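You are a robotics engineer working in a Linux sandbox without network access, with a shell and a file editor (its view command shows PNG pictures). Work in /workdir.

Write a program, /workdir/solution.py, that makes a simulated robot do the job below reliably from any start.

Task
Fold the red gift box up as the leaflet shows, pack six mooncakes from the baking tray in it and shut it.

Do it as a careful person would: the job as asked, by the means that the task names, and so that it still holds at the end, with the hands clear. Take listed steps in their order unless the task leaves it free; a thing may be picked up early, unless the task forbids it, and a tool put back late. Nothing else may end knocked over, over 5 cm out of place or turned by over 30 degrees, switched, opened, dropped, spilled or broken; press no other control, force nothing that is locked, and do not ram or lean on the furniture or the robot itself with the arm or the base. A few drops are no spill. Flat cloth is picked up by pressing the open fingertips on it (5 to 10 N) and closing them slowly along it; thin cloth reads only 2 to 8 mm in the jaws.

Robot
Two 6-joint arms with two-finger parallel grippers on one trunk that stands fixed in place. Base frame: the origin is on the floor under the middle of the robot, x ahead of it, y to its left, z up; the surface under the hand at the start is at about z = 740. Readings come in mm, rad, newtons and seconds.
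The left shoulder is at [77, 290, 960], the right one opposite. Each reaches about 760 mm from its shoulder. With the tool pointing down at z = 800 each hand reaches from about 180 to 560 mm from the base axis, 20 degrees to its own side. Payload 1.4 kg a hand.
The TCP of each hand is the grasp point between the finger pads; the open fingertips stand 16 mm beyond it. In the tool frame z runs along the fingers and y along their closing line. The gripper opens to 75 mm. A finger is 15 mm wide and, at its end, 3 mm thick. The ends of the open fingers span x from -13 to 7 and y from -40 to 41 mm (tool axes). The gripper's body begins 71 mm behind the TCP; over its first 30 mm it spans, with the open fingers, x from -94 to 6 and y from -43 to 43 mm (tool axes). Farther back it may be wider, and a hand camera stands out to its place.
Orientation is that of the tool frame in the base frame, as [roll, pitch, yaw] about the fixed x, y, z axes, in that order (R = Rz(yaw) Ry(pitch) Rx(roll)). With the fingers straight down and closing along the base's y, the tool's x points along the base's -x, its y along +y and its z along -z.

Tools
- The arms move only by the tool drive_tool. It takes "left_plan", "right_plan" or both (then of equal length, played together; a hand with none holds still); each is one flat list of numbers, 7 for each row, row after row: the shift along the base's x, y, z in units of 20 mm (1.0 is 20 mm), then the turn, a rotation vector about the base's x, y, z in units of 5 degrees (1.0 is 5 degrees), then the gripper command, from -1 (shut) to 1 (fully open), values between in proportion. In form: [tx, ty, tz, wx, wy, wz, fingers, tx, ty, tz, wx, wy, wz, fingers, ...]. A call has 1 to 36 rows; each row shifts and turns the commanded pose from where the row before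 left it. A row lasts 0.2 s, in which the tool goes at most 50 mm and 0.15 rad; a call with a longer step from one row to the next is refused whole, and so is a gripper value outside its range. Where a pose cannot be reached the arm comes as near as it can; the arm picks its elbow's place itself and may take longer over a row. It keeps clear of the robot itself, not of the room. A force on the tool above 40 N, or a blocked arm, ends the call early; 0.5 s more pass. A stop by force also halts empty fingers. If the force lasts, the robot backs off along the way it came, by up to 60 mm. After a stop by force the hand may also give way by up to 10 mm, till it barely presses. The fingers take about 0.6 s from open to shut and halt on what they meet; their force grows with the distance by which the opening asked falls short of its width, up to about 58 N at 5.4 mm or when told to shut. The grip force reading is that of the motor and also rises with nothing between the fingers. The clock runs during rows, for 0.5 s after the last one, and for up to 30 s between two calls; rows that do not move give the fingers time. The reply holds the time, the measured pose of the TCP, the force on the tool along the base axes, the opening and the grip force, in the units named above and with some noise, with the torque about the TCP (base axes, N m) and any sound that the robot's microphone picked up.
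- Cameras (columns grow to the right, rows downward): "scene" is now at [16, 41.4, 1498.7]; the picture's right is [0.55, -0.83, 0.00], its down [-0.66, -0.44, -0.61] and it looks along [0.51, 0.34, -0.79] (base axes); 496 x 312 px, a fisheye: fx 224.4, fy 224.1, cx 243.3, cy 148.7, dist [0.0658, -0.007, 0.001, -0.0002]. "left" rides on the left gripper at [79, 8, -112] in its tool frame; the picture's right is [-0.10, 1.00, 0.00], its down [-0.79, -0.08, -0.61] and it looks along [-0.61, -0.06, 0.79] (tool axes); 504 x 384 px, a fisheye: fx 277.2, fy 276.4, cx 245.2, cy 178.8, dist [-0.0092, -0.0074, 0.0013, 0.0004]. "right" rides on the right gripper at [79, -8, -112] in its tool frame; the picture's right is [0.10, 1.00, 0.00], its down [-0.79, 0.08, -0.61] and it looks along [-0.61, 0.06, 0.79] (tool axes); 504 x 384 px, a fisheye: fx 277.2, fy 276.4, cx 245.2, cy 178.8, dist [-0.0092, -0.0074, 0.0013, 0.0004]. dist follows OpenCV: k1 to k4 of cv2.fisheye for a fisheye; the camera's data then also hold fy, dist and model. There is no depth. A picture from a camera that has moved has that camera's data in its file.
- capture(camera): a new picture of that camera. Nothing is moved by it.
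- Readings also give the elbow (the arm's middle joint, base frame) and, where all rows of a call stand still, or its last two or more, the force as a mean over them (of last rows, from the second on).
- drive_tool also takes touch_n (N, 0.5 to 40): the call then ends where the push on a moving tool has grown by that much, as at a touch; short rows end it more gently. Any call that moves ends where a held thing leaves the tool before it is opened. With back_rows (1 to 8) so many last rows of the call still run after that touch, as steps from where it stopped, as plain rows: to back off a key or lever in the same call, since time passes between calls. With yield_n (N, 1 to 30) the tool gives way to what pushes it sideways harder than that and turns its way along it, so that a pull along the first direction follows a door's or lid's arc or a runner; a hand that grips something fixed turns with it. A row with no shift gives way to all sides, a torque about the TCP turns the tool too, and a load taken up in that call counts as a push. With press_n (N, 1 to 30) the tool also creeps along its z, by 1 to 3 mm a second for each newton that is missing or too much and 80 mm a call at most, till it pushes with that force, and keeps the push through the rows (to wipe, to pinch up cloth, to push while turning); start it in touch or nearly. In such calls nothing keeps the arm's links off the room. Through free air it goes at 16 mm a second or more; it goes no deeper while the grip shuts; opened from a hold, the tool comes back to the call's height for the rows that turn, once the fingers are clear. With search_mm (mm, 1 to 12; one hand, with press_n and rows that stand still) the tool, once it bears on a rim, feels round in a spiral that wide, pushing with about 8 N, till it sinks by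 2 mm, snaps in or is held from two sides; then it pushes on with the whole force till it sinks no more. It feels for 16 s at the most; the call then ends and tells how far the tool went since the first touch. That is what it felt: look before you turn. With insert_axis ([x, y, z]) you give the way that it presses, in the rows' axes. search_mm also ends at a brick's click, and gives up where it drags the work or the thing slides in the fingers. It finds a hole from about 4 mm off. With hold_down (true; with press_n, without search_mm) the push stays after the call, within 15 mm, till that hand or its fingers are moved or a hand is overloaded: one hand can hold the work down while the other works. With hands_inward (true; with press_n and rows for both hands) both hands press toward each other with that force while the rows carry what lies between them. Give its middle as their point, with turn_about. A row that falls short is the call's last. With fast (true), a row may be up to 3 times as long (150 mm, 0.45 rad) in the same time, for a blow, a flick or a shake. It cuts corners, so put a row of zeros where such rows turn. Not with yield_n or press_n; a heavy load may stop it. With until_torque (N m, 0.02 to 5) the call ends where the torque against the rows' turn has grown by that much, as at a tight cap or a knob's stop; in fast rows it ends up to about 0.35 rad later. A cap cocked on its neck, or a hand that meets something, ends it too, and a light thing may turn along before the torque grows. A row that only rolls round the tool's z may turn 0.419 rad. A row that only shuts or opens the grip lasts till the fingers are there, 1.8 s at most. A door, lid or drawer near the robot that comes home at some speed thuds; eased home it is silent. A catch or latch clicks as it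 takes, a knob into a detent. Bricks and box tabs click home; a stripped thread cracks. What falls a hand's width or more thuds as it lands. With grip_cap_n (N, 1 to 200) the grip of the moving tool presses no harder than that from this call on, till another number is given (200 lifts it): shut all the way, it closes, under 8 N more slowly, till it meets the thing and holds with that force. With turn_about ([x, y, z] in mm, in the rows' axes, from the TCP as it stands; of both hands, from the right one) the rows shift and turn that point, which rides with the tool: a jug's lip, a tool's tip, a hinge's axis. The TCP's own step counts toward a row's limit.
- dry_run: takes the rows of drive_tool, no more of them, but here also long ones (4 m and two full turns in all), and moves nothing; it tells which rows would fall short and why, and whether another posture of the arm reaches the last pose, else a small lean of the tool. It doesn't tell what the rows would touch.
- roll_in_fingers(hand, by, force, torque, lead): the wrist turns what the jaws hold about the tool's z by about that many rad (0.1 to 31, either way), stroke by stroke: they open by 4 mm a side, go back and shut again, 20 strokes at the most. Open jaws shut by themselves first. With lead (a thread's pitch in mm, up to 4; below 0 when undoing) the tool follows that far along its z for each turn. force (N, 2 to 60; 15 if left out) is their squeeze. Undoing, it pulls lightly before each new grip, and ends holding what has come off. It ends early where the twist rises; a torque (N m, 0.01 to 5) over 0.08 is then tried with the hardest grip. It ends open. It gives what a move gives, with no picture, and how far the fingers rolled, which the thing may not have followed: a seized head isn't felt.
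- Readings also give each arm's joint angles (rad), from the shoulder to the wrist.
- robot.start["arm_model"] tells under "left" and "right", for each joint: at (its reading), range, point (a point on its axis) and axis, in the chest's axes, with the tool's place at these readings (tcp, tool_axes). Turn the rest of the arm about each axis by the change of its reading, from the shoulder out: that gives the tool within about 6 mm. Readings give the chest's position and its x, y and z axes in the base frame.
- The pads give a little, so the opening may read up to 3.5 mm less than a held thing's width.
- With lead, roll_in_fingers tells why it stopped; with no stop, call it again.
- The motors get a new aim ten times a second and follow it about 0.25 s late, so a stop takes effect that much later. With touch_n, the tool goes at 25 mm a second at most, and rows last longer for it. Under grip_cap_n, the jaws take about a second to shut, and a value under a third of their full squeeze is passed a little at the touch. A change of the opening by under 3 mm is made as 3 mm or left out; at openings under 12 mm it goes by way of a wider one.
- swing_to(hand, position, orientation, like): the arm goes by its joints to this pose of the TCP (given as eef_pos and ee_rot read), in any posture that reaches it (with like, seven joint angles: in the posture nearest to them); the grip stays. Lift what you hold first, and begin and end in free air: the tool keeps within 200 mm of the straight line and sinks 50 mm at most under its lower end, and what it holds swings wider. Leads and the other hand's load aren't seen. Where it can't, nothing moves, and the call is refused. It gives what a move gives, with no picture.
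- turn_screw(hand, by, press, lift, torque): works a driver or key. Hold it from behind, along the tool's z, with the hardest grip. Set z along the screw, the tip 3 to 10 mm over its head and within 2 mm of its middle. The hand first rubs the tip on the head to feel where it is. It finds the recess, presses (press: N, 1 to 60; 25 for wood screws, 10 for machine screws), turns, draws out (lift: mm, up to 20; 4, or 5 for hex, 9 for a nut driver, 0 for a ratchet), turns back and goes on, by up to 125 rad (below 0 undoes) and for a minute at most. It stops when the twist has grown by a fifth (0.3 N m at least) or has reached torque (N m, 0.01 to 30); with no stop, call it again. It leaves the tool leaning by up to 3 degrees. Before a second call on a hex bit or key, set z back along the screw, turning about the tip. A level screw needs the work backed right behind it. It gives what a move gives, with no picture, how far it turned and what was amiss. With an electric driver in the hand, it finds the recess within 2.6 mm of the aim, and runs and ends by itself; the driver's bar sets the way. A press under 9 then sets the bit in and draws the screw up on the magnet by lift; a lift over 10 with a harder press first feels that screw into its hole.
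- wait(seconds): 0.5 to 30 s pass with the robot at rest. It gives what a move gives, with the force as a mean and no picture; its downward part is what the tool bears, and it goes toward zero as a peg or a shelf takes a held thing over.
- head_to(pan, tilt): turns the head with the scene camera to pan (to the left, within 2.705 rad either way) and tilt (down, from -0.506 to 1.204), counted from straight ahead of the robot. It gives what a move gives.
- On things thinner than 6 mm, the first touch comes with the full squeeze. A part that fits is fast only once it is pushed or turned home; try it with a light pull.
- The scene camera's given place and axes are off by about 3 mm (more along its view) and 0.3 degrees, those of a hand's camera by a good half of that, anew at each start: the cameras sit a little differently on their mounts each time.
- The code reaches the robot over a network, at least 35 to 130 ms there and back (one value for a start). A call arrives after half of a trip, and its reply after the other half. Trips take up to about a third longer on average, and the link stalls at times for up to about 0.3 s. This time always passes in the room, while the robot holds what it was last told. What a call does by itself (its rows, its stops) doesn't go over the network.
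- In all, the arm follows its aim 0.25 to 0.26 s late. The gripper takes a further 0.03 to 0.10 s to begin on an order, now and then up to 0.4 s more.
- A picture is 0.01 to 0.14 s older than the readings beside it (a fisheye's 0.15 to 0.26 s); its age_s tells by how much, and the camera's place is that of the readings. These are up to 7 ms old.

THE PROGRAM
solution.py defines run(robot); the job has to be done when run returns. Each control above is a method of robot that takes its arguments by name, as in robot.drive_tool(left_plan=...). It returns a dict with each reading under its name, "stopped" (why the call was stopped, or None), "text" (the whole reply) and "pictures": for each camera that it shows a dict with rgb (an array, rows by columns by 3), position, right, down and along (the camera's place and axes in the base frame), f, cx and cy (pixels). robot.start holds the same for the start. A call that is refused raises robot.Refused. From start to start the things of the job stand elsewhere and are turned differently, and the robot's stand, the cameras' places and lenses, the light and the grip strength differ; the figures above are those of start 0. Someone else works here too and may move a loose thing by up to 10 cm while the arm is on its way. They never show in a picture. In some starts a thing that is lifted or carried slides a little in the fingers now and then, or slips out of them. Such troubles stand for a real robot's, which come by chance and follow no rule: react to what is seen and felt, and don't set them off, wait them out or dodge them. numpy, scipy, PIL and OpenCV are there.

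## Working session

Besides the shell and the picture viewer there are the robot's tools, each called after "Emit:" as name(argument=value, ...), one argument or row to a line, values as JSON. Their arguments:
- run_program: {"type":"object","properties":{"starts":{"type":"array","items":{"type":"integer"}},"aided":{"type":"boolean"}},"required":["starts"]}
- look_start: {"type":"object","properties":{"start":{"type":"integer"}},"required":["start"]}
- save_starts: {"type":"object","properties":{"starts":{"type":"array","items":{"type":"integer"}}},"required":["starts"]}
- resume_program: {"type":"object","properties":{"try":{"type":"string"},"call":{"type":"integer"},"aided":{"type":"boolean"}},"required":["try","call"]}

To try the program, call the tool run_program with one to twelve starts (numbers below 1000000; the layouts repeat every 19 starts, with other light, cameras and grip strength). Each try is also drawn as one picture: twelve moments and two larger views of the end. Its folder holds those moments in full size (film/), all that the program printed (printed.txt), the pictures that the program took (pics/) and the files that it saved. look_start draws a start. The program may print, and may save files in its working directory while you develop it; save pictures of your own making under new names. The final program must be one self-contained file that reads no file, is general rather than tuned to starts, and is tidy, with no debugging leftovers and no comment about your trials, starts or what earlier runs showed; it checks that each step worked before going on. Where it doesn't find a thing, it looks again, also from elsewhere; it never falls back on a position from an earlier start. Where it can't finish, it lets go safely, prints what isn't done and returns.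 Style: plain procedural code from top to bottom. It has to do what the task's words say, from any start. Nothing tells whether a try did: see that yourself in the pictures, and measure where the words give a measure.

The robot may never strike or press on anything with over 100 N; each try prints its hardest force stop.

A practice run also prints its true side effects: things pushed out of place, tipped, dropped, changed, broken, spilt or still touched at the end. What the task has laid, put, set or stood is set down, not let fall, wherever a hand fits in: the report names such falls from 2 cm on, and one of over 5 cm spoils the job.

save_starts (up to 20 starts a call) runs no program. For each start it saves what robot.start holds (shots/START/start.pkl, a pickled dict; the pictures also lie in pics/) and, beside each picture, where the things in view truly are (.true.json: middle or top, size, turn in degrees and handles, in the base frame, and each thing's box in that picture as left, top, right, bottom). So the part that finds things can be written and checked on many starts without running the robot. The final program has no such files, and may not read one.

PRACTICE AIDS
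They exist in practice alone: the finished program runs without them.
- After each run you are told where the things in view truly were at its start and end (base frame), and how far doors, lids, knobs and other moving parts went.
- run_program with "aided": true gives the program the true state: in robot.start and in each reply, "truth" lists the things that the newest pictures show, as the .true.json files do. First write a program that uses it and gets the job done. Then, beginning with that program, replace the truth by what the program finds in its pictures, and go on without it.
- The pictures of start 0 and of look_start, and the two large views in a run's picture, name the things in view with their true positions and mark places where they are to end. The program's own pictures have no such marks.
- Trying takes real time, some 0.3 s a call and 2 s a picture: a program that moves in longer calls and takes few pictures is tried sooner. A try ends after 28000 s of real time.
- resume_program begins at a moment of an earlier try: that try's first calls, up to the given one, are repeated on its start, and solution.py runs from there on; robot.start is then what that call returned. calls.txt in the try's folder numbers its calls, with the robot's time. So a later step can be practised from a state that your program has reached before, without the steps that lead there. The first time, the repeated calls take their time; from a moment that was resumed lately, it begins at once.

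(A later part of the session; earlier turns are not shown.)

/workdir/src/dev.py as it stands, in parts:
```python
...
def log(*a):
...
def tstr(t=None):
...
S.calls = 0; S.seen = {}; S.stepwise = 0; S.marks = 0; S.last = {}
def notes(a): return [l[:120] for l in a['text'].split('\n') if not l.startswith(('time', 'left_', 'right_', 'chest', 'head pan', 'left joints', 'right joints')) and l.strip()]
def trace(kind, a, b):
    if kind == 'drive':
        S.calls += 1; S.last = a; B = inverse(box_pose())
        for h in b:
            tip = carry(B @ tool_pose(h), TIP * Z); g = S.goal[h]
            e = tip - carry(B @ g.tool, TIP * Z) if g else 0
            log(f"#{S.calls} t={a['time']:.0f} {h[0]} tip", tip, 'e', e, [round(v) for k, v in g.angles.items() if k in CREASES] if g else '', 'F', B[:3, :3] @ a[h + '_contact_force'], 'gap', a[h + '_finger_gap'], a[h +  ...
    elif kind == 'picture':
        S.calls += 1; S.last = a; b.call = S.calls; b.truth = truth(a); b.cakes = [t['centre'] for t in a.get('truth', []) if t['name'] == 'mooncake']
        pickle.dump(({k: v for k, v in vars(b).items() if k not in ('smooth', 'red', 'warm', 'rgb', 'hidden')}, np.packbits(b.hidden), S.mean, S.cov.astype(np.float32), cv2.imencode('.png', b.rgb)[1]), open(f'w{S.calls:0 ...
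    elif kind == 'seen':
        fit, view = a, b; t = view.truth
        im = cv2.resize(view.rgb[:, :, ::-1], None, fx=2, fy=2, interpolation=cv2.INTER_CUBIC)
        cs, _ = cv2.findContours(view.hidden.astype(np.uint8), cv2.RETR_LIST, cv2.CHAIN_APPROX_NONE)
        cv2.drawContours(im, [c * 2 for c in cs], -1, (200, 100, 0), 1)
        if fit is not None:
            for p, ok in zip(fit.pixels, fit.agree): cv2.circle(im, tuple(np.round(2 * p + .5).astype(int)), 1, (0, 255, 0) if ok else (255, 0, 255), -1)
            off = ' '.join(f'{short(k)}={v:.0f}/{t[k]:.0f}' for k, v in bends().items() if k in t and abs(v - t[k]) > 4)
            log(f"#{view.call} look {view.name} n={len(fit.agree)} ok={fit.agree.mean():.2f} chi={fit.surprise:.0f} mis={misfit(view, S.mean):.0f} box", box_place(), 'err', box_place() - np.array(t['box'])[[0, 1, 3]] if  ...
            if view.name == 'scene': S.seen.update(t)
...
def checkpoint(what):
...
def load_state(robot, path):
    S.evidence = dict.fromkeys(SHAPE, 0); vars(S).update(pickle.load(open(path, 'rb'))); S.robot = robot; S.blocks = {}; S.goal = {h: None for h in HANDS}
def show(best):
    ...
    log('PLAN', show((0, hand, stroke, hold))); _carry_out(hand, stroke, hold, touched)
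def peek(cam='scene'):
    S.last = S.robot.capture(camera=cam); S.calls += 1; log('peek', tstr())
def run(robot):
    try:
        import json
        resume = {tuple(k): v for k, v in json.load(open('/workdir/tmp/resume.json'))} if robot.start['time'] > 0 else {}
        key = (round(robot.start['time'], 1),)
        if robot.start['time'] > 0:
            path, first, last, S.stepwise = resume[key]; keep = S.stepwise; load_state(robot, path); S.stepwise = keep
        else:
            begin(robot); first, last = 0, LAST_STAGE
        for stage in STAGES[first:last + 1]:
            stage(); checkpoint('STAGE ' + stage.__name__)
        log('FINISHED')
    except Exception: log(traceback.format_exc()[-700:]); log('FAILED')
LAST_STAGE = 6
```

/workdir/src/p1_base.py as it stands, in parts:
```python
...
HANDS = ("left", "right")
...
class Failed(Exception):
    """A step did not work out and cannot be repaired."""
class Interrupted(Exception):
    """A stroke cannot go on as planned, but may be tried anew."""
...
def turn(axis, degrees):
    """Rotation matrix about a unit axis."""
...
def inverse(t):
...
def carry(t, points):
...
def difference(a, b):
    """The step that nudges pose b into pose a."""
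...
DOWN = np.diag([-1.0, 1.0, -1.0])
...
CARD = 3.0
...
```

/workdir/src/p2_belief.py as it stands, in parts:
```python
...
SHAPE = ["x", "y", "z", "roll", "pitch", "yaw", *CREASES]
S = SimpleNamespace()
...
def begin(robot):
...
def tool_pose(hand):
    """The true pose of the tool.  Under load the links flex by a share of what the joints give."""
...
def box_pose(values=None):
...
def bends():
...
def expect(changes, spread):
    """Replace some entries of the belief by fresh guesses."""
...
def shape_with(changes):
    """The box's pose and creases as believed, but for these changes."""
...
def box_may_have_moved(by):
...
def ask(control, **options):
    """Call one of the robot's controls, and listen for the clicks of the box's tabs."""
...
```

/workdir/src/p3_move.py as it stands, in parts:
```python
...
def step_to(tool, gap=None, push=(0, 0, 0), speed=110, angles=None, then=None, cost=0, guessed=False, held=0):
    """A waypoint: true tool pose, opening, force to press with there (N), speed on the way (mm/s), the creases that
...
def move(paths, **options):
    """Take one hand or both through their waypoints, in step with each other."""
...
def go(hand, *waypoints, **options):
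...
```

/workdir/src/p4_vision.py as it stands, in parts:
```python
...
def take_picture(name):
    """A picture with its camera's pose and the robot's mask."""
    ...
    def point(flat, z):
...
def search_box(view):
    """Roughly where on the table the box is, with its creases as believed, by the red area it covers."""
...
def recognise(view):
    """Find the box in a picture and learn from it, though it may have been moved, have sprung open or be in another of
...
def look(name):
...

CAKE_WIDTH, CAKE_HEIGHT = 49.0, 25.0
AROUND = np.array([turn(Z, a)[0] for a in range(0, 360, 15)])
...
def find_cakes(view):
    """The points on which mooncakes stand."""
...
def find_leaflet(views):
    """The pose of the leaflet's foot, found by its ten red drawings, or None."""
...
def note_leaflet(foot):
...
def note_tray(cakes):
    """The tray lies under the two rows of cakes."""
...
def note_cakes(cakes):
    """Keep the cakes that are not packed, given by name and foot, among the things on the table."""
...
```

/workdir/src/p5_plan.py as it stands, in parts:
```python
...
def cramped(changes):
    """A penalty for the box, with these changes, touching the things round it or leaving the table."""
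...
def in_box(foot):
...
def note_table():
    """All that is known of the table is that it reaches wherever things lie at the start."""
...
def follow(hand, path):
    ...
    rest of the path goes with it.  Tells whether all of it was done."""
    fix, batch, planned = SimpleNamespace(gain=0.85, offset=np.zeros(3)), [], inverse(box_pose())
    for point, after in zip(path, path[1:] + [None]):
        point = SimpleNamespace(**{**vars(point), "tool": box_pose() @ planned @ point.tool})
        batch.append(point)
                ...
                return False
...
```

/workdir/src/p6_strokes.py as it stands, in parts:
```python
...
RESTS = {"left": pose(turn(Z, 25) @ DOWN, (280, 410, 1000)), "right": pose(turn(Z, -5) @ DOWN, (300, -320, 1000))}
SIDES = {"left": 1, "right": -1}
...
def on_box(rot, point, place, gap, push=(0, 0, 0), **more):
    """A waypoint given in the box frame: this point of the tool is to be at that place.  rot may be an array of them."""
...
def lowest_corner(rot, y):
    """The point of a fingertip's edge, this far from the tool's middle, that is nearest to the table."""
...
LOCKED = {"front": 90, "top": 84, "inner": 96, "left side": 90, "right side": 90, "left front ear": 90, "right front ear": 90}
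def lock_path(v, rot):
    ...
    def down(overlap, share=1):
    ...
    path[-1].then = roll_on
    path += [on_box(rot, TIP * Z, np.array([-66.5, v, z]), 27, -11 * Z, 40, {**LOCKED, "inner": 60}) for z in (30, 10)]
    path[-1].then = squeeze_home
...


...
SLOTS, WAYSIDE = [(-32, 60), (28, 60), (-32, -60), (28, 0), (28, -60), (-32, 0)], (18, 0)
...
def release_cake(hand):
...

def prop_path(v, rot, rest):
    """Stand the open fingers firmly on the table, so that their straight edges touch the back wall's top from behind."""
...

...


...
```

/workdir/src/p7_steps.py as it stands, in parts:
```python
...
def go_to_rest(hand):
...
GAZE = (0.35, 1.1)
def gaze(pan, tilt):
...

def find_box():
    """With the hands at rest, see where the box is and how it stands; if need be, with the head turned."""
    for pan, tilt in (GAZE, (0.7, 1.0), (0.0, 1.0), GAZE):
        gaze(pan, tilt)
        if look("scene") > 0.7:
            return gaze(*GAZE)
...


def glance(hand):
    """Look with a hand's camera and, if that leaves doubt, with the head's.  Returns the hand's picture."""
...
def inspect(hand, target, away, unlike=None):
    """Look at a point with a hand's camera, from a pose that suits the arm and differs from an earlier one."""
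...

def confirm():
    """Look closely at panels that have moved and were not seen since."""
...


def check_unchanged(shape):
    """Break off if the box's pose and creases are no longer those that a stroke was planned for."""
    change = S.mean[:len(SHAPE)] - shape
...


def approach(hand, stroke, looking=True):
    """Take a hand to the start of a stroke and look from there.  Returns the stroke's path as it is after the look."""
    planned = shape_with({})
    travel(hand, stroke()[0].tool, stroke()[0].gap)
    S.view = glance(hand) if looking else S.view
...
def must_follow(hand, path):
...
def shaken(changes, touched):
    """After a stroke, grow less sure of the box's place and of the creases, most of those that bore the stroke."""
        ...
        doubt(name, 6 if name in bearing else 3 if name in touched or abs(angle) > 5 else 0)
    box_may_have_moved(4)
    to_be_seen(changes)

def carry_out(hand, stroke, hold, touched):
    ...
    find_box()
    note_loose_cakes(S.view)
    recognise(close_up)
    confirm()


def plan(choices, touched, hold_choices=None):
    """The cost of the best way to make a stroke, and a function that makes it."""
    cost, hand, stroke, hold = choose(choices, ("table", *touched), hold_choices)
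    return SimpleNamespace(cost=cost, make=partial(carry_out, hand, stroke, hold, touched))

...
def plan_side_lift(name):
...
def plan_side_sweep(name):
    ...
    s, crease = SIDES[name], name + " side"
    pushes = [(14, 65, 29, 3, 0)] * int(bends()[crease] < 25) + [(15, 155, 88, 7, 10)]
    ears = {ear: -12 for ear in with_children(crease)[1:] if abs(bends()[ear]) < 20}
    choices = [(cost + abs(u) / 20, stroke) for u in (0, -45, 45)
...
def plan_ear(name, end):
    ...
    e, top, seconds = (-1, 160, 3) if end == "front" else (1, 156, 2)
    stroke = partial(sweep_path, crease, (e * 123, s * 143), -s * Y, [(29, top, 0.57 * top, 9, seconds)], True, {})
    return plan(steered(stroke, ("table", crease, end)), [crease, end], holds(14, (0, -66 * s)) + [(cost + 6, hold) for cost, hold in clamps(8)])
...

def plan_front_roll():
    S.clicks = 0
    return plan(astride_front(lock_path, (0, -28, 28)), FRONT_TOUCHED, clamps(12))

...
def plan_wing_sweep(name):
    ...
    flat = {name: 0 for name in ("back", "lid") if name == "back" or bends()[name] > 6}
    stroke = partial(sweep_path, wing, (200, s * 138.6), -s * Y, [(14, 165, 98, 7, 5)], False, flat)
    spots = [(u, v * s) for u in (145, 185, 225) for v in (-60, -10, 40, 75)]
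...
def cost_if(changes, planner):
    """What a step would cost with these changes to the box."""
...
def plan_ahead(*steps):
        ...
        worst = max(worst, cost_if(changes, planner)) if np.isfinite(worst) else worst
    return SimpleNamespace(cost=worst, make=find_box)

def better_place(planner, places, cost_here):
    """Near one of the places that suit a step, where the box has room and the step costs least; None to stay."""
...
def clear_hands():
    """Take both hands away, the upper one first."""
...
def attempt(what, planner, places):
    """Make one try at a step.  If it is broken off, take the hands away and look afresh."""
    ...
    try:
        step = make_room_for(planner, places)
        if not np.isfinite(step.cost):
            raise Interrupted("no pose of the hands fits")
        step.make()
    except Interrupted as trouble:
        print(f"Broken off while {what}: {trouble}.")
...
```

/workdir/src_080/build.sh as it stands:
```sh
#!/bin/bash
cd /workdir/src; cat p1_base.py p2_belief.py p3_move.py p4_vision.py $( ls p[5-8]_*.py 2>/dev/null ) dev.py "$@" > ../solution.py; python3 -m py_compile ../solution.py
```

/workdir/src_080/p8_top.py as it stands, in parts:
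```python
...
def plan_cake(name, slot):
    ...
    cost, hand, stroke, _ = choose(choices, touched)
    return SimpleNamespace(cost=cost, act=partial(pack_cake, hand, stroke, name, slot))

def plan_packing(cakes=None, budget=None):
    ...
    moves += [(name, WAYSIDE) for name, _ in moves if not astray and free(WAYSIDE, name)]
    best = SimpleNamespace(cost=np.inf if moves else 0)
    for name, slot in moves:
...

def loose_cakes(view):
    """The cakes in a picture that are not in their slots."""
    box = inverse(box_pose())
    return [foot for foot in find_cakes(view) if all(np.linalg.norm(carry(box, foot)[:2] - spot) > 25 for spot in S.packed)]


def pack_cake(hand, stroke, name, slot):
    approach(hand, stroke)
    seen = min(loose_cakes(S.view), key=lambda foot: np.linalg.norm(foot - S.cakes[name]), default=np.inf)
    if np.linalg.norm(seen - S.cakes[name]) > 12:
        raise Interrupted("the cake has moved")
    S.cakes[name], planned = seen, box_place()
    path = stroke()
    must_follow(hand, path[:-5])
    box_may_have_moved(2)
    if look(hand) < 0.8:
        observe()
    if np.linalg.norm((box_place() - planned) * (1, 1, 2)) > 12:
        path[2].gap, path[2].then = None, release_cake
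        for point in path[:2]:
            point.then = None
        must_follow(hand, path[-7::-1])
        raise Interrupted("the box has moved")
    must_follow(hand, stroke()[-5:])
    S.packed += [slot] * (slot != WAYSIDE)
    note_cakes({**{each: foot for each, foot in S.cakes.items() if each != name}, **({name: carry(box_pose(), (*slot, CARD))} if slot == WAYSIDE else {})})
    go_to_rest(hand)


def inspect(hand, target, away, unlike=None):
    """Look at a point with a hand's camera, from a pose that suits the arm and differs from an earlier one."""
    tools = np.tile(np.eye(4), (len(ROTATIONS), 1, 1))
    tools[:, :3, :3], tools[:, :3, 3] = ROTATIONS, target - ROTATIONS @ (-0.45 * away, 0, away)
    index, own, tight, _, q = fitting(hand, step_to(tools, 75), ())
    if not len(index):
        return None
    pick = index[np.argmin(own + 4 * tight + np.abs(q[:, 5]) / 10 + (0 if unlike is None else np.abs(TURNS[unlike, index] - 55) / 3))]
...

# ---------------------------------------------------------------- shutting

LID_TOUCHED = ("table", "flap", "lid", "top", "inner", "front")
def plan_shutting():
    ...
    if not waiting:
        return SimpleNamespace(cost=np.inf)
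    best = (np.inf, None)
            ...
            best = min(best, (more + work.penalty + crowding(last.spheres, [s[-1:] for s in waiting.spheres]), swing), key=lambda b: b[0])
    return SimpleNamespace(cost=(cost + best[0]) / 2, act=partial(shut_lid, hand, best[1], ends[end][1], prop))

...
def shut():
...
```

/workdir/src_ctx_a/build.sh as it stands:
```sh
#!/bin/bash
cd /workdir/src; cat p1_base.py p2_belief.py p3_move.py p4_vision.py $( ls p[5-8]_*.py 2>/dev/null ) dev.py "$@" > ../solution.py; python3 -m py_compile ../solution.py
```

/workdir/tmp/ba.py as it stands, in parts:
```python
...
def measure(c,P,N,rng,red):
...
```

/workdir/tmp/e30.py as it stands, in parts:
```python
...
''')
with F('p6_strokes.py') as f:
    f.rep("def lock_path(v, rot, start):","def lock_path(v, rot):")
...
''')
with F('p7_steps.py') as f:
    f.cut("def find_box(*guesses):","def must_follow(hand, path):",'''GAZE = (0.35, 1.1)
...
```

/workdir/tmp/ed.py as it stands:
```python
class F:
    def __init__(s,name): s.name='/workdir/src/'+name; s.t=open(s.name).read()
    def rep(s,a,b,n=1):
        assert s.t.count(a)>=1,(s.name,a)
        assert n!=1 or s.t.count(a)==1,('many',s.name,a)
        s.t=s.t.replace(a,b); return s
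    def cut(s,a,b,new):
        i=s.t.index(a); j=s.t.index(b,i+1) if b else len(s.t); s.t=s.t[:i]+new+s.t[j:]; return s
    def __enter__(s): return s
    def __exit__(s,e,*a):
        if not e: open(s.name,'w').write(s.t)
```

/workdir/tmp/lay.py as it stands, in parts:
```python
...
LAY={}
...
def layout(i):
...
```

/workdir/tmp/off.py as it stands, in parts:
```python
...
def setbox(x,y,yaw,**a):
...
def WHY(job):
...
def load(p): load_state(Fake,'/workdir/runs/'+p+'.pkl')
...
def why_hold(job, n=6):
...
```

```bash
cd /workdir/src; cat > /workdir/tmp/e31.py <<'EOF'
import sys; sys.path.insert(0,'/workdir/tmp')
from ed import F
with F('p7_steps.py') as f:
    f.rep("    pushes = [(14, 65, 29, 3, 0)] * int(bends()[crease] < 25) + [(15, 155, 88, 7, 10)]\n",
          "    pushes = [(np.clip(1.05 * bends()[crease] - 2, 5, 14), 65, 29, 4, 0)] * int(bends()[crease] < 25) + [(15, 155, 88, 8, 10)]\n")
    f.rep("0.57 * top, 9, seconds","0.57 * top, 10, seconds")
    f.rep("[(14, 165, 98, 7, 5)]","[(14, 165, 98, 8, 5)]")
    f.rep("def plan_front_roll():\n    S.clicks = 0\n","def plan_front_roll():\n")
    f.rep('''        find_box()
        note_loose_cakes(S.view)
        with suppress(Interrupted):
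            confirm()
''','''        find_box()
        with suppress(Interrupted):
            find_loose_cakes()
            confirm()
''')
    f.rep('''def confirm():''','''def loose_cakes(view):
    """The cakes in a picture that are not in their slots."""
    box = inverse(box_pose())
    return [foot for foot in find_cakes(view) if all(np.linalg.norm(carry(box, foot)[:2] - spot) > 25 for spot in S.packed)]


def note_loose_cakes(cakes):
    note_cakes({f"cake {i}": foot for i, foot in enumerate(cakes[:CAKES - len(S.packed)])})
    if len(S.cakes) == CAKES and not any(map(in_box, cakes)):
        note_tray(cakes[:CAKES])


def views_from_elsewhere():
    for pan, tilt in ((-0.1, 1.0), (0.5, 0.8)):
        gaze(pan, tilt)
        yield take_picture("scene")
    for hand in HANDS:
        yield take_picture(hand)
    for hand in HANDS:
        inspect(hand, box_pose()[:3, 3], 150)
        go_to_rest(hand)
        yield S.view


def find_loose_cakes():
    """Find the cakes that are yet to be packed in the last picture; look from elsewhere while some are missing."""
    cakes, views = loose_cakes(S.view), views_from_elsewhere()
    while len(cakes) + len(S.packed) < CAKES and (view := next(views, None)):
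        cakes += [foot for foot in loose_cakes(view) if all(np.linalg.norm(foot - known) > 35 for known in cakes)]
    gaze(*GAZE)
    if not cakes and len(S.packed) < CAKES:
        raise Failed("no mooncake is to be seen")
    note_loose_cakes(cakes)


def confirm():''')
    f.rep('''    note_loose_cakes(S.view)
    recognise(close_up)
''','''    cakes = loose_cakes(S.view)
    if len(cakes) + len(S.packed) >= CAKES:
        note_loose_cakes(cakes)
    recognise(close_up)
''')
with F('p4_vision.py') as f:
    f.rep("CAKE_WIDTH, CAKE_HEIGHT = 49.0, 25.0","CAKES, CAKE_WIDTH, CAKE_HEIGHT = 6, 49.0, 25.0")
with F('p6_strokes.py') as f:
    f.rep('''def prop_path(v, rot, rest):''','''def pat_path(v, rot):
    """Press the shut lid down near its front edge."""
    def at(z, down=0, **more):
        return on_box(rot, lowest_corner(rot, 0), np.array([-55, v, z]), 0, -down * Z, angles={"back": 90, "lid": 90}, **more)
    return [at(135), at(80), at(52, speed=30), at(52, 8, speed=40, then=partial(keep_still, seconds=3)), at(52), at(115, speed=60)]


def prop_path(v, rot, rest):''')
with F('p8_top.py') as f:
    f.rep("SimpleNamespace(cost=cost, act=partial(pack_cake","SimpleNamespace(cost=cost, make=partial(pack_cake")
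    f.cut("def loose_cakes(view):","# ---------------------------------------------------------------- shutting",'''def put_back(hand, path):
    """Carry a cake back along its way and set it down where it was taken."""
    reached = min(range(2, len(path) - 2), key=lambda i: np.linalg.norm(difference(path[i].tool, tool_pose(hand))))
    go(hand, *[step_to(point.tool, speed=70) for point in path[reached:1:-1]])
    release_cake(hand)


def check_packed(view):
    """A cake that is seen to lie off its slot no longer counts as packed."""
    for foot in find_cakes(view):
        spot = carry(inverse(box_pose()), foot)[:2]
        if in_box(foot): log('   in box', spot)  #D
        S.packed = [slot for slot in S.packed if not 9 < np.linalg.norm(spot - slot) < 30]


def pack_cake(hand, stroke, name, slot):
    """Look for the cake from above it, take it, look at the box from above that, and set the cake down."""
    approach(hand, stroke)
    seen = min(loose_cakes(S.view), key=lambda foot: np.linalg.norm(foot - S.cakes[name]), default=np.inf)
    if np.linalg.norm(seen - S.cakes[name]) > 12:
        raise Interrupted("the cake has moved")
    S.cakes[name], planned = seen, shape_with({})
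    path = stroke()
    try:
        must_follow(hand, path[:-5])
        box_may_have_moved(2)
        glance(hand)
        check_unchanged(planned)
        must_follow(hand, stroke()[-5:])
    except Interrupted:
        if S.now[hand + "_grip_force"] > 2:
            put_back(hand, path)
        raise
    S.packed += [slot] * (slot != WAYSIDE)
    box_may_have_moved(2)
    check_packed(glance(hand))
    go_to_rest(hand)
    find_box()
    find_loose_cakes()


''')
    f.rep("SimpleNamespace(cost=(cost + best[0]) / 2, act=","SimpleNamespace(cost=(cost + best[0]) / 2, make=")
    f.cut("    box_may_have_moved(4)\n    find_box(*S.guesses)",None,'''    shaken({"lid": 90}, LID_TOUCHED)
    find_box()
    confirm()


def plan_pat():
    return plan([(abs(v) / 20 + (lean / 14) ** 2, partial(pat_path, v, turn(turn(Z, way)[0], lean) @ turn(Z, spin) @ DOWN))
                 for v in (0, -30, 30) for lean in (0, 14, 28) for way in range(0, 360, 60) for spin in range(0, 360, 45)], LID_TOUCHED)


# ---------------------------------------------------------------- the job

# Places of the box (x, y, yaw) at which the arms are at ease with each part of the job.
FOR_SIDES = [(390, 150, 10), (390, 190, 35)]
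FOR_EARS = {"back": [(370, 130, 5), (380, 180, 35)], "front": [(400, 130, 5), (405, 180, 35)]}
FOR_FRONT = [(405, 170, 35), (450, 130, 10)]
FOR_WINGS = {"left": [(345, 120, 0), (360, 190, 20)], "right": [(345, 120, 0), (300, 200, 0), (290, 270, 0)]}
FOR_BACK = [(375, 160, 30), (360, 120, 0)]
FOR_LID = [(385, 150, 38)]
MOST_TRIES = 6


def survey():
    """Find the blank, the leaflet and the cakes, and learn how the hands' readings are off."""
    move({hand: [step_to(RESTS[hand], 75, speed=200)] for hand in HANDS})
    gaze(*GAZE)
    expect(search_box(take_picture("scene")), 12)
    find_box()
    views = [S.view]
    find_loose_cakes()
    look("left")
    foot = find_leaflet(views + [S.view])
    if foot is None:
        gaze(0.9, 0.9)
        foot = find_leaflet(views + [S.view, take_picture("scene")])
        gaze(*GAZE)
    if foot is not None:
        note_leaflet(foot)
    note_table()
    for hand in HANDS:
        first = inspect(hand, box_pose()[:3, 3], 110)
        inspect(hand, box_pose()[:3, 3], 75, first)
        go_to_rest(hand)
    find_box()


def job_step(what, planner, places, measure=lambda: 0, wanted=1, least=0, patience=2):
    """A step is done when its measure has the wanted value.  Once it had that, or after so many tries, the least will do."""
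    return SimpleNamespace(what=what, planner=planner, places=places, measure=measure, wanted=wanted, least=least, patience=patience)


def angle_of(*creases):
    return lambda: sum(bends()[name] for name in creases)


def job_steps():
    """The steps of the job in their order."""
    lifted = {"left side": 12, "right side": 12}
    sides_ahead = partial(plan_ahead, ({}, partial(plan_side_lift, "left")), ({"left side": 12}, partial(plan_side_lift, "right")),
                          *((lifted, partial(plan_side_sweep, name)) for name in SIDES))
    steps = [job_step("making room for the sides", sides_ahead, FOR_SIDES, patience=1)]
    steps += [job_step(f"lifting the {name} side", partial(plan_side_lift, name), FOR_SIDES, angle_of(name + " side"), 7, 5) for name in SIDES]
    steps += [job_step(f"folding the {name} side up", partial(plan_side_sweep, name), FOR_SIDES, angle_of(name + " side"), 78, 55, 3) for name in SIDES]
    steps += [job_step(f"folding the {name} {end} ear in", partial(plan_ear, name, end), FOR_EARS[end], angle_of(f"{name} {end} ear"), 75, 60, 3)
              for end in ("back", "front") for name in SIDES]
    steps += [job_step("starting the front wall", partial(plan_tilt, "front", (68, 60)), FOR_FRONT, angle_of("front"), 16, 12),
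              job_step("rolling the front wall over the ears", plan_front_roll, FOR_FRONT, angle_of("front"), 78, 78),
              job_step("pressing the tabs home", plan_front_press, FOR_FRONT, lambda: S.clicks, 2, 0, 4),
              job_step("starting the back wall", partial(plan_tilt, "back", (66, 58, 50, 42)), FOR_BACK, angle_of("back"), 5, -5)]
    for name in SIDES:
        steps += [job_step(f"starting the {name} wing", partial(plan_wing_start, name), FOR_WINGS[name], angle_of(name + " wing"), 25, 20),
                  job_step(f"folding the {name} wing", partial(plan_wing_sweep, name), FOR_WINGS[name], angle_of(name + " wing"), 90, 75, 3)]
    steps += [job_step("raising the back wall", plan_back, FOR_BACK, angle_of("back"), 26, 20, 3),
              job_step("folding the flap", plan_flap, FOR_LID, angle_of("flap"), 35, 26, 3),
              job_step("making room for the cakes", partial(plan_ahead, ({}, plan_shutting), ({}, plan_packing)), FOR_LID, patience=1)]
    steps += [job_step(f"packing mooncake {count}", plan_packing, FOR_LID, lambda: len(S.packed), count, count) for count in range(1, CAKES + 1)]
    return steps + [job_step("shutting the lid", plan_shutting, FOR_LID, lambda: min(bends()["back"], bends()["lid"]), 70, 70),
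                    job_step("pressing the lid down", plan_pat, FOR_LID, angle_of("back", "lid"), 174, 165)]


def first_undone(steps):
    """The first step that is not done as the box now is."""
    for step in steps:
        content = step.what in S.finished or S.tries[step.what] >= step.patience
        if step.measure() < (step.least if content else step.wanted):
            return step
        if step.what not in S.finished: S.finished.add(step.what); checkpoint(step.what)  #D
        S.finished.add(step.what)
    return None


def work_through(steps):
    """Do the steps, going back to an earlier one whenever its work has come undone."""
    while step := first_undone(steps):
        S.setbacks = S.tries[step.what]
        if S.setbacks == MOST_TRIES:
            raise Failed(f"{step.what} did not work")
        if step.what == STOP_AT: return  #D
        S.tries[step.what] += 1
        S.clicks *= int(bends()["front"] > 70)
        attempt(step.what, step.planner, step.places)


def run(robot):
    begin(robot)
    steps = job_steps()
    try:
        survey()
        work_through(steps)
        print("The box is folded, packed with six mooncakes and shut.")
    except (Failed, Interrupted) as trouble:
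        clear_hands()
        print(f"Stopped: {trouble}.  Not done:", ", ".join(step.what for step in steps[steps.index(first_undone(steps) or steps[-1]):]))
''')
with F('dev.py') as f:
    f.rep("        S.calls += 1; S.last = a; B = inverse(box_pose())","        B = inverse(box_pose())")
    f.rep("        S.calls += 1; S.last = a; b.call","        b.call")
    f.rep("    S.evidence = dict.fromkeys(SHAPE, 0); vars(S)","    S.unseen, S.finished, S.tries, S.guesses = {}, set(), Counter(), []; vars(S)")
    f.rep("if not l.startswith(('time', ","if not l.startswith(('stops so far', 'time', ")
    f.cut("def peek(cam='scene'):",None,'''def peek(cam='scene'):
    ask('capture', camera=cam); log('peek', tstr())
def run(robot):
    global STOP_AT
    try:
        import json
        if robot.start['time'] > 0:
            path, STOP_AT, stepwise, done = json.load(open('/workdir/tmp/resume.json'))[str(round(robot.start['time'], 1))]
            load_state(robot, path); S.stepwise = stepwise
            for step in job_steps()[:done]: S.finished.add(step.what)
        else:
            begin(robot); survey()
        work_through(job_steps())
        log('FINISHED')
    except Exception: log(traceback.format_exc()[-700:]); log('FAILED'); clear_hands()
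STOP_AT = None
''')
EOF
python3 /workdir/tmp/e31.py; ./build.sh; cat /workdir/tmp/lay.py; cd /workdir; python3 - <<'EOF'
import json,glob
for d in sorted(glob.glob('shots/*'))[:40]:
    n=[sum(t['name']=='mooncake' for t in (lambda j: j if isinstance(j,list) else j.get('things',j))(json.load(open(f)))) for f in glob.glob(d+'/**/*.true.json',recursive=True)]
    print(d.split('/')[1],max(n),end='; ')
EOF
```

```text
exec(open('/workdir/tmp/off.py').read())
LEAF={0:(650,540,-95),1:(302,765,-37),2:(722,519,-75),3:(738,530,-73),4:(682,552,-89),5:(758,437,-91),6:(718,546,-95),7:(239,637,-49),8:(226,639,-45),9:(246,591,-46),10:(313,652,-61),11:(857,424,-71),12:(363,770,-25),13:(282,681,-57),14:(759,443,-81),15:(366,664,-29),16:(303,655,-51),17:(419,703,-40),18:(730,468,-85)}
LAY={}
for i in range(19):
    tr=[t for c in ('scene','left','right') for t in json.load(open(f'/workdir/shots/{i}/pics/000_{c}.true.json'))['things']]
    b=[t for t in tr if t['name']=='red gift box'][0]
    cakes=[np.array([*c,743.5]) for c in {tuple(t['centre'][:2]) for t in tr if t['name']=='mooncake'}]
    LAY[i]=((*b['centre'][:2],b['yaw']+90),cakes)
def layout(i):
    S.things={}; S.cakes={}; note_cakes({f"cake {k}": f for k, f in enumerate(LAY[i][1])}); note_tray(LAY[i][1]); note_leaflet(pose(turn(Z,LEAF[i][2]),(*LEAF[i][:2],740))); setbox(*LAY[i][0])
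st1=dict(side=86); st2=dict(side=87,ear=90); st3=dict(side=90,ear=90,front=90,top=82,inner=98)
def cost(job):
    c,touched,h=job; return round(min(choose(c,('table',*touched),h)[0],999))
DIAG=[1,7,8,9,10,12,13,15,16,17]
0 6; 1 6; 10 6; 11 6; 12 6; 13 6; 14 6; 15 6; 16 6; 17 6; 18 6; 2 6; 3 6; 4 6; 5 6; 6 6; 7 6; 8 6; 9 6; 
```

```bash
cd /workdir/src; cat > /workdir/tmp/e32.py <<'EOF'
import sys; sys.path.insert(0,'/workdir/tmp')
from ed import F
with F('p8_top.py') as f:
    f.rep('''FOR_BACK, angle_of("back"), 5, -5)]''','''FOR_BACK, lid_off_table, 5, 3, 3)]''')
    f.rep('''def job_steps():''','''def lid_off_table():
    """The back wall's angle, which matters while a finger has yet to get under a wing."""
    return bends()["back"] if min(bends()[name + " wing"] for name in SIDES) < 20 else np.inf


def job_steps():''')
EOF
python3 /workdir/tmp/e32.py; ./build.sh; cat > /workdir/tmp/dream.py <<'EOF'
exec(open('/workdir/tmp/lay.py').read())
import time
OUT=[]
VERB=os.environ.get('V')
def log(*a):
    if a[0]=='=====': OUT.append('\n  '+''.join(w[0] for w in a[1].split() if w not in('the','a')) if VERB else ' '+''.join(w[0] for w in a[1].split() if w not in('the','a')))
    elif a[0]=='MOVE': OUT.append(f'[>{tuple(map(int,a[2]))}]')
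    elif a[0]=='TROUBLE': OUT.append('!!'); raise Failed('x')
    elif VERB and a[0]=='   place': OUT.append(f' {tuple(map(int,a[1]))}:{a[2]}+{a[3]}')
def carry_out(hand,stroke,hold,touched):
    ch=dict(stroke()[-1].angles); kind=stroke.func.__name__
    if hold: [ch.pop(k,0) for k in hold()[-1].angles]
    if kind=='tilt_path' and 'back' in ch: ch['back']=8
    if kind=='twist_path' and 'back' in ch: ch['back']=33
    if kind=='press_path': S.clicks+=1
    if kind in('drag_path','shove_path','shift_path'): OUT.append(kind[:3]+hand[0]+(str(tuple(int(v) for v in ch.values()))+f'c{cramped(ch):.0f}'))
    S.mean=S.mean.copy(); expect(ch,1)
def pack_cake(hand,stroke,name,slot):
    OUT.append(f'{hand[0]}{np.degrees(np.arccos(-stroke()[0].tool[2,2])):.0f}'); S.packed += [slot] * (slot != WAYSIDE); note_cakes({**{each: foot for each, foot in S.cakes.items() if each != name}, **({name: carry(box_pose(), (*slot, CARD))} if slot == WAYSIDE else {})})
def shut_lid(*a): expect({'back':88,'lid':80},1)
def find_box(*a): pass
def find_loose_cakes(*a): pass
def checkpoint(*a): pass
_mr=make_room_for
def make_room_for(p,pl):
    s=_mr(p,pl); OUT.append(f':{s.cost:.0f}'); return s
S.view=None
for i in map(int,sys.argv[1:]):
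    S.packed=[]; S.setbacks=0; S.clicks=0; S.finished=set(); S.tries=Counter(); layout(i); note_table(); OUT.clear(); t=time.time()
    try: work_through(job_steps())
    except Failed: pass
    print(i,tuple(map(int,LAY[i][0])),''.join(OUT),f'{time.time()-t:.0f}s',flush=True)
EOF
cd /workdir/tmp; export OMP_NUM_THREADS=1; (timeout 550 python3 dream.py 7 3 > d1.txt 2>&1 &  timeout 550 python3 dream.py 2 1 > d2.txt 2>&1; wait); tail -n 8 d1.txt d2.txt | cut -c1-700
```

```text
==> d1.txt <==
  File "/workdir/tmp/dream.py", line 26, in make_room_for
    s=_mr(p,pl); OUT.append(f':{s.cost:.0f}'); return s
  File "<string>", line 2081, in make_room_for
  File "<string>", line 1962, in plan_front_roll
  File "<string>", line 1914, in plan
  File "<string>", line 1159, in choose
  File "<string>", line 1521, in lock_path
TypeError: on_box() takes from 4 to 5 positional arguments but 7 were given

==> d2.txt <==
  File "/workdir/tmp/dream.py", line 26, in make_room_for
    s=_mr(p,pl); OUT.append(f':{s.cost:.0f}'); return s
  File "<string>", line 2081, in make_room_for
  File "<string>", line 1962, in plan_front_roll
  File "<string>", line 1914, in plan
  File "<string>", line 1159, in choose
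  File "<string>", line 1521, in lock_path
TypeError: on_box() takes from 4 to 5 positional arguments but 7 were given
```

```bash
cd /workdir/src; python3 - <<'EOF'
import sys; sys.path.insert(0,'/workdir/tmp')
from ed import F
with F('p6_strokes.py') as f:
    f.rep('27, -11 * Z, 40, {**LOCKED, "inner": 60})','27, -11 * Z, speed=40, angles={**LOCKED, "inner": 60})')
EOF
./build.sh; cd /workdir/tmp; export OMP_NUM_THREADS=1; (timeout 570 python3 dream.py 7 3 > d1.txt 2>&1 &  timeout 570 python3 dream.py 2 1 > d2.txt 2>&1; wait); tail -n 8 d1.txt d2.txt | cut -c1-700
```

```text
==> d1.txt <==
Broken off while making room for the sides: no pose of the hands fits.
7 (279, 132, 54)  mrfs:inf!! 24s
3 (357, 171, 8)  mrfs:10 lls:10 lrs:1 flsu:1 frsu:5 flbei:12 frbei:19 flfei:14 frfei:17 sfw:23 rfwoe[>(405, 170, 35)]shil(405, 170, 35)c0:12 pth:0 pth:4 sbw:14 slw:2 flw[>(345, 120, 0)]shil(345, 120, 0)c0:8 srw:5 frw:9 rbw:16 ff[>(385, 150, 38)]shil(385, 150, 38)c0:3 mrfc:16 pm1:15l8 pm2:15l24 pm3:12r16 pm4:12l0 pm5:12l24 pm6:9l8 sl:16 pld:4 242s

==> d2.txt <==
2 (438, 181, 18)  mrfs:9 lls:9 lrs:5 flsu:3 frsu:3 flbei:13 frbei[>(330, 110, 5)]shil(330, 110, 5)c0:12 flfei:23 frfei:21 sfw:23 rfwoe[>(450, 130, 10)]shil(450, 130, 10)c0:16 pth:0 pth:0 sbw:17 slw:5 flw:25 srw[>(345, 120, 0)]shil(345, 120, 0)c0:5 frw:9 rbw:16 ff[>(385, 150, 38)]shil(385, 150, 38)c0:3 mrfc:16 pm1:15l8 pm2:15l24 pm3:9r16 pm4:9l24 pm5:9l16 pm6:9l8 sl:16 pld:4 251s
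```

```bash
cd /workdir/tmp; cat d2.txt | cut -c1-500 | tail -2; cat off.py | cut -c1-200; cat > t3.py <<'EOF'
exec(open('/workdir/tmp/lay.py').read())
import time
S.packed=[]; S.setbacks=0
for i in map(int,sys.argv[1:]):
    layout(i); note_table(); t=time.time()
    lifted={"left side":12,"right side":12}
    print(i,LAY[i][0],[round(min(cost_if(c,p),999)) for c,p in (({}, partial(plan_side_lift, "left")), ({"left side": 12}, partial(plan_side_lift, "right")),*((lifted, partial(plan_side_sweep, name)) for name in SIDES))], round(time.time()-t))
EOF
export OMP_NUM_THREADS=1; (timeout 400 python3 t3.py 7 8 9 10 12 > d1.txt 2>&1 & timeout 400 python3 t3.py 1 13 15 16 17 > d3.txt 2>&1; wait); cat d1.txt d3.txt
```

```text
2 (438, 181, 18)  mrfs:9 lls:9 lrs:5 flsu:3 frsu:3 flbei:13 frbei[>(330, 110, 5)]shil(330, 110, 5)c0:12 flfei:23 frfei:21 sfw:23 rfwoe[>(450, 130, 10)]shil(450, 130, 10)c0:16 pth:0 pth:0 sbw:17 slw:5 flw:25 srw[>(345, 120, 0)]shil(345, 120, 0)c0:5 frw:9 rbw:16 ff[>(385, 150, 38)]shil(385, 150, 38)c0:3 mrfc:16 pm1:15l8 pm2:15l24 pm3:9r16 pm4:9l24 pm5:9l16 pm6:9l8 sl:16 pld:4 251s
import sys, os, time, pickle
os.chdir('/workdir/tmp')
exec(open('/workdir/solution.py').read())
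class Fake:
    start = pickle.load(open('/workdir/shots/3/start.pkl','rb'))
begin(Fake)
def setbox(x,y,yaw,**a):
    S.mean[[0,1,5]]=x,y,yaw; S.mean[BENDS]=0
    for k,v in a.items():
        for i,c in enumerate(CREASES):
            if c==k or c.endswith(' '+k): S.mean[BENDS.start+i]=v
from collections import Counter
def why(hand, path, touched):
    arm=S.arm[hand]; q=joints_for(arm,np.array([p.tool for p in path]))
    low = np.maximum(arm.range[:, 0], (-180, -180, 25, -180, 10, -180)); high = np.minimum(arm.range[:, 1], (180, 180, 180, 180, 170, 180))
    m=np.stack([q-low,high-q])
    if m.min()<5:
        i=np.unravel_index(m.argmin(),m.shape); return f"J{i[2]+1}{'-+'[i[0]]}", m.min()-5
    names=["table",*PANELS,*S.things]; worst=(99,)
    for k,p in enumerate(path):
        c=arm_spheres(hand,p.tool[None],p.width)
        blocks=[block(pose(place=(0, 0, TABLE - 500)), (4000, 4000, 1000)), *box_blocks(p.angles), *S.things.values()]
        g=distances(c,blocks)[0]; near=[n in touched for n in names]; g[:FINGER_ENDS,near]=np.inf; g[:50,near]+=8
        i=np.unravel_index(g.argmin(),g.shape); part='tip' if i[0]<34 else 'fing' if i[0]<50 else 'body' if i[0]<71 else 'cam' if i[0]<74 else 'link'
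        worst=min(worst,(g.min(),f'{names[i[1]]}/{part}@{k}'))
        a=aim_for(hand,q[k],0,p.push); ca=arm_spheres(hand,a[None],p.width)
        worst=min(worst,(distances(c,BODY)[:,:-3].min()-5,f'plate@{k}'),(distances(ca,BODY)[:,:-3].min()-8,f'plateaim@{k}'),(room_from_robot(c)-4.9,'self'),(room_from_robot(ca)-7.9,'selfaim'))
        if slack(arm,joints_for(arm,a))<1.5: return 'aimslack',0
    return ('ok ' if worst[0]>=2 else '')+worst[1], worst[0]
def WHY(job):
    S.blocks={}
    for h in HANDS:
        c=Counter(); best={}
        for cost,st in job[0]:
            r,v=why(h,st(),('table',*job[1])); c[r]+=1; best[r]=max(best.get(r,-999),v)
        print('     ',h,*[f"{k}:{n},{round(float(np.min(best[k])))}" for k,n in sorted(c.items(),key=lambda e:-best[e[0]])[:5]])
def T(name,job,w=False):
    t=time.time(); c,touched,h=job; b=choose(c,('table',*touched),h); print('  ',name,show(b),round(time.time()-t,1))
    if w: WHY(job)
    return b
def load(p): load_state(Fake,'/workdir/runs/'+p+'.pkl')
def why_steered(stroke,touched):
    stages=stroke(repeat(ROTATIONS))
    for hand in HANDS:
        arm=S.arm[hand]; out=[]
        for point in stages:
            spare = slack(arm, joints_for(arm, point.tool)); own = point.cost + (1 + ROTATIONS[:, 2, 2]) * 25
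            index = np.flatnonzero((spare > 7) & (own < 30))
            if len(index)==0: out.append(f'0/{(spare>7).sum()}'); continue
            centres = arm_spheres(hand, point.tool[index], point.gap)
            room = np.minimum(room_from_things(centres, point.angles, touched), room_from_robot(centres) - 12)
            out.append(f'{(room>3).sum()}/{len(index)}')
        print('    ',hand,' '.join(out))
def why_hold(job, n=6):
    c,touched,hs=job; S.blocks={}; out=[]
    for hand in HANDS:
        held=[(hc,h,review(other(hand),h(),HELD)) for hc,h in hs]; held=[x for x in held if x[2]]
        for cost,st in c:
            w=review(hand,st(),('table',*touched))
            if not w: continue
            best=max(((min(apart(a,b[-1:]).min() for a,b in zip(w.spheres,r.spheres)),i) for i,(hc,h,r) in enumerate(held)),default=None)
            if best: out.append((round(best[0]),round(min(room_from_things(held[best[1]][2].spheres[0][-1:],p.angles,HELD).min() for p in w.path)),show((cost,hand,st,held[best[1]][1]))))
    for o in sorted(out,reverse=True)[:n]: print('    ',*o)
import json, glob
class Shot:
    def __init__(s, st): s.start = st
    def capture(s, camera): return s.start
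def start_view(i, cam='scene'):
    st = pickle.load(open(f'/workdir/shots/{i}/start.pkl','rb')); begin(Shot(st))
    return take_picture(cam), json.load(open(f'/workdir/shots/{i}/pics/000_{cam}.true.json'))['things']
7 (279.0, 132.0, 54.0) [43, 999, 999, 29] 40
8 (344.0, 203.0, 30.0) [25, 14, 9, 14] 30
9 (385.0, 110.0, 65.0) [21, 10, 9, 12] 30
10 (348.0, 223.0, 18.0) [999, 999, 6, 4] 30
12 (353.0, 246.0, 40.0) [23, 13, 9, 6] 28
1 (365.0, 271.0, 16.0) [999, 1, 8, 3] 29
13 (252.0, 163.0, 36.0) [999, 999, 999, 9] 39
15 (295.0, 119.0, 51.0) [10, 999, 999, 13] 40
16 (284.0, 142.0, 40.0) [15, 999, 9, 9] 36
17 (395.0, 232.0, 44.0) [10, 8, 11, 10] 27
```

```bash
cd /workdir/tmp; cat > t4.py <<'EOF'
exec(open('/workdir/tmp/lay.py').read())
import time
S.packed=[]; S.setbacks=0
def log(*a): print(*a)
for i in map(int,sys.argv[1:]):
    layout(i); note_table(); t=time.time()
    st=job_steps()[0]
    print(i, LAY[i][0], 'table', S.table.reshape(-1,2).astype(int).tolist(), 'cramped here', cramped({}))
    print(better_place(st.planner, st.places, np.inf), round(time.time()-t))
EOF
export OMP_NUM_THREADS=1; (timeout 500 python3 t4.py 7 15 > d1.txt 2>&1 & timeout 500 python3 t4.py 13 16 > d3.txt 2>&1; wait); cut -c1-260 d1.txt d3.txt
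```

```text
7 (279.0, 132.0, 54.0) table [[618, -14], [526, 333], [524, 337], [440, 549], [180, 848], [57, 741], [37, 724], [32, 720], [89, 109], [97, 46], [98, 42], [117, 24], [133, 12], [222, -52], [227, -55], [456, -195]] cramped here 11.182448776015997
   place [370 230  35] 12 inf
   place [330 190  45] 16 inf
   place [330 230  25] 18 inf
   place [390 250  25] 20 inf
   place [390 250  45] 22 inf
   place [330 210  35] 24 inf
   place [370 250  15] 25 inf
   place [330 230  15] 28 inf
   place [350 210  45] 29 inf
   place [410 250  35] 32 inf
   place [330 190  35] 37 inf
   place [370 230  45] 38 inf
   place [410 250  15] 40 inf
   place [350 250  15] 42 inf
   place [330 210  25] 43 inf
   place [370 250  35] 44 inf
None 19
15 (295.0, 119.0, 51.0) table [[636, -192], [584, 650], [238, 842], [222, 814], [207, 786], [147, 677], [143, 671], [104, 106], [109, 42], [109, 38], [127, 20], [491, -284]] cramped here 0.0893635839442255
   place [390 190  35] 6 7.0
   place [390 170  10] 7 7.0
   place [350 150  20] 10 6.0
[390 190  35] 96
13 (252.0, 163.0, 36.0) table [[617, -120], [549, 282], [469, 566], [253, 898], [226, 880], [199, 863], [94, 795], [89, 792], [52, 133], [64, 111], [70, 102], [79, 90], [135, 13], [144, 1], [162, -17], [503, -248]] cramped here 5.84746454858377
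   place [370 210  35] 10 8.0
   place [370 210  10] 12 inf
   place [330 190  20] 14 17.0
   place [330 190  45] 15 inf
   place [410 230  25] 16 28.0
[370 210  35] 94
16 (284.0, 142.0, 40.0) table [[664, -68], [501, 560], [251, 868], [124, 765], [104, 749], [99, 745], [86, 98], [100, 77], [110, 65], [185, -23], [188, -27], [206, -44], [491, -239]] cramped here 2.281597184727721
   place [390 190  35] 6 8.0
   place [350 150  20] 9 6.0
   place [390 190  10] 10 9.0
[390 190  35] 90
```

```bash
cd /workdir; ls runs | tail -5; for d in runs/080*; do echo $d; done; grep -E '^(DONE|TROUBLE|MOVE|=====|   place|leaflet|PLAN)' runs/080*7/log.txt | cut -c1-130 | head -30; cd tmp; cat > t5.py <<'EOF'
exec(open('/workdir/tmp/lay.py').read())
S.packed=[]; S.setbacks=0
layout(7); note_table()
_plan=plan
def plan(c,t,h=None):
    WHY((c,t,h)); why_hold((c,t,h),3); return _plan(c,t,h)
for pl in ((370,230,35),(330,190,45)):
    setbox(*pl); print(pl, plan_side_lift('left').cost); setbox(*pl,**{'left side':12}); print(plan_side_lift('right').cost)
print({k:np.round(inverse(v[0])[:2,3]) for k,v in S.things.items()})
EOF
OMP_NUM_THREADS=1 python3 t5.py 2>&1 | cut -c1-220
```

```text
079_start9
080_start1
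080_start13
080_start3
080_start7
runs/080_start1
runs/080_start13
runs/080_start3
runs/080_start7
leaflet 37.0 [240. 644.] -47
DONE STAGE survey call 18 t 34 | 
   place [350 230  35] 14 inf
   place [390 250  35] 18 inf
   place [330 210  35] 20 inf
   place [350 250  15] 21 inf
   place [330 190  45] 27 inf
   place [370 250  25] 28 inf
   place [330 230  25] 30 inf
   place [370 230  45] 33 inf
   place [330 250  15] 36 inf
   place [390 250  45] 40 inf
   place [390 250  25] 41 inf
   place [350 210  45] 44 inf
   place [330 210  30] 47 inf
   place [370 250  15] 48 inf
   place [430 250  15] 49 inf
   place [330 230  15] 52 inf
===== lifting the left side
   place [350 230  35] 14 23.0
   place [390 250  35] 18 23.0
   place [330 210  35] 20 22.0
MOVE [270.  136.8  54.7] [350 230  35] inf 46.839875703852634
PLAN    0 drag l  z[ 0.  0. -1.]x[ 0.8  0.6 -0. ]
PLAN    0 lift r (0, -151) z[ 0.5  0.2 -0.9]x[-0.9  0.1 -0.5] hold ((35, 126),) z[-0.2 -0.  -1. ]x[-1.   0.   0.2]
DONE lifting the left side call 42 t 117 | ls=12
===== lifting the right side
   place [390 250  35] 13 32.0
   place [330 210  35] 14 inf
   place [350 250  25] 18 inf
      left ok tray/tip@2:17,18 tray/tip@2:1,1 J4+:14,0 table/body@2:2,-1 J6-:16,-2
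      right ok plateaim@12:2,8 ok tray/tip@2:1,7 J3-:36,-25 J6-:15,-51
     110 21   10 lift r (-45, -151) z[ 0.6  0.1 -0.8]x[-0.8  0.1 -0.6] hold ((0, 126),) z[ 0.  -0.6 -0.8]x[ 0.   0.8 -0.6]
     101 21    8 lift r (0, -151) z[ 0.6  0.1 -0.8]x[-0.8  0.1 -0.6] hold ((0, 126),) z[ 0.  -0.6 -0.8]x[ 0.   0.8 -0.6]
     97 21    7 lift r (-45, -151) z[ 0.5  0.2 -0.9]x[-0.9  0.1 -0.5] hold ((0, 126),) z[ 0.  -0.6 -0.8]x[ 0.   0.8 -0.6]
(370, 230, 35) 20.7562328110244
      left J4+:8,-3 J3+:5,-6 leaflet/link@2:1,-6 leaflet/body@2:3,-10 plateaim@16:2,-13
      right J3-:47,-28 J6-:2,-30 J4+:5,-270
inf
      left ok tray/tip@2:29,9 ok tray/fing@2:1,6 J4+:20,-2 J6-:1,-3 tray/body@2:3,-5
      right ok tray/tip@2:4,9 ok plateaim@12:2,7 J3-:26,-21 J6-:15,-63 J6+:6,-66
     127 -5   10 lift r (-45, -151) z[ 0.6  0.1 -0.8]x[-0.8  0.1 -0.6] hold ((0, 126),) z[-0.6 -0.  -0.8]x[-0.8  0.   0.6]
     107 26    7 lift r (-45, -151) z[ 0.5  0.2 -0.9]x[-0.9  0.1 -0.5] hold ((0, 126),) z[-0.5 -0.5 -0.8]x[ 0.5  0.5 -0.6]
     103 -5    8 lift r (0, -151) z[ 0.6  0.1 -0.8]x[-0.8  0.1 -0.6] hold ((0, 126),) z[-0.6 -0.  -0.8]x[-0.8  0.   0.6]
(330, 190, 45) 13.012464097221837
      left J3+:19,0 J4+:6,-1 J6-:16,-6 plateaim@3:6,-10 plateaim@5:1,-16
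      right J3-:41,-18 J6-:12,-35 plateaim@0:1,-55
inf
{'cake 0': array([ 451., -134.]), 'cake 1': array([557., -15.]), 'cake 2': array([444., -21.]), 'cake 3': array([497.,  38.]), 'cake 4': array([504., -74.]), 'cake 5': array([391., -81.]), 'tray': array([474., -48.]), 'l
```

Emit:
look_start(
  start=7,
)

```text
time: 0.0
left_eef_pos: [346.9, 189.3, 953.8]
left_ee_rot: [-3.126, 0.01, 3.14]
left_contact_force: [-0.4, -1.0, -0.2]
left_wrist_torque: [0.01, 0.01, -0.03]
left_finger_gap: 75.0
left_grip_force: 0.0
left_joint angles: [0.318, 0.283, 0.0, 1.602, 1.239, 1.559, 0.316]
left_elbow: [149.1, 271.1, 1213.0]
right_eef_pos: [310.5, -120.2, 952.8]
right_ee_rot: [3.131, 0.002, -3.138]
right_contact_force: [-0.2, -0.2, 0.4]
right_wrist_torque: [0.03, -0.01, 0.01]
right_finger_gap: 75.0
right_grip_force: 0.0
right_joint angles: [0.545, 0.278, 0.0, 1.616, 1.243, 1.564, 0.541]
right_elbow: [139.0, -252.0, 1213.9]
chest position: [0.1, -0.1, 960.1]
chest axes: [[1.0, 0.0, 0.0], [0.0, 1.0, 0.0], [0.0, 0.0, 1.0]]
head pan, tilt: [0.665, 0.862]
pictures: runs/081_start7/pics/000_scene.png, runs/081_start7/pics/000_right.png, runs/081_start7/pics/000_left.png
```

```bash
cd /workdir/src; cat > /workdir/tmp/e33.py <<'EOF'
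import sys; sys.path.insert(0,'/workdir/tmp')
from ed import F
with F('p7_steps.py') as f:
    f.rep('''def plan(choices, touched, hold_choices=None):''','''def no_way():
    raise Interrupted("no pose of the hands fits")


def planned(cost, make=no_way):
    """A plan: what it costs, and the function that carries it out."""
    return SimpleNamespace(cost=cost, make=make if np.isfinite(cost) else no_way)


def plan(choices, touched, hold_choices=None):''')
    f.rep("    return SimpleNamespace(cost=cost, make=partial(carry_out, hand, stroke, hold, touched))","    return planned(cost, partial(carry_out, hand, stroke, hold, touched))")
    f.rep("SimpleNamespace(cost=worst, make=find_box)","SimpleNamespace(cost=worst, make=lambda: None)")
    f.rep('''        step = make_room_for(planner, places)
        if not np.isfinite(step.cost):
            raise Interrupted("no pose of the hands fits")
        step.make()
''','''        make_room_for(planner, places).make()
''')
    f.rep("    planned = shape_with({})\n","    shape = shape_with({})\n")
    f.rep("    check_unchanged(planned)\n","    check_unchanged(shape)\n")
with F('p8_top.py') as f:
    f.rep("SimpleNamespace(cost=cost, make=partial(pack_cake, hand, stroke, name, slot))","planned(cost, partial(pack_cake, hand, stroke, name, slot))")
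    f.rep("SimpleNamespace(cost=np.inf if moves else 0)","planned(np.inf if cakes else 0)")
    f.rep("        return SimpleNamespace(cost=np.inf)","        return planned(np.inf)")
    f.rep("SimpleNamespace(cost=(cost + best[0]) / 2, make=partial(","planned((cost + best[0]) / 2, partial(")
    f.rep("S.cakes[name], planned = seen","S.cakes[name], shape = seen")
    f.rep("check_unchanged(planned)","check_unchanged(shape)")
with F('p5_plan.py') as f:
    f.rep("fix, batch, planned = ","fix, batch, origin = ")
    f.rep("box_pose() @ planned @","box_pose() @ origin @")
EOF
python3 /workdir/tmp/e33.py; ./build.sh; cd /workdir/tmp; export OMP_NUM_THREADS=1; nohup python3 dream.py 7 13 > d1.txt 2>&1 &
cd /workdir/tmp; OMP_NUM_THREADS=1 nohup python3 dream.py 1 10 > d2.txt 2>&1 &
```

```text
(no output)
```

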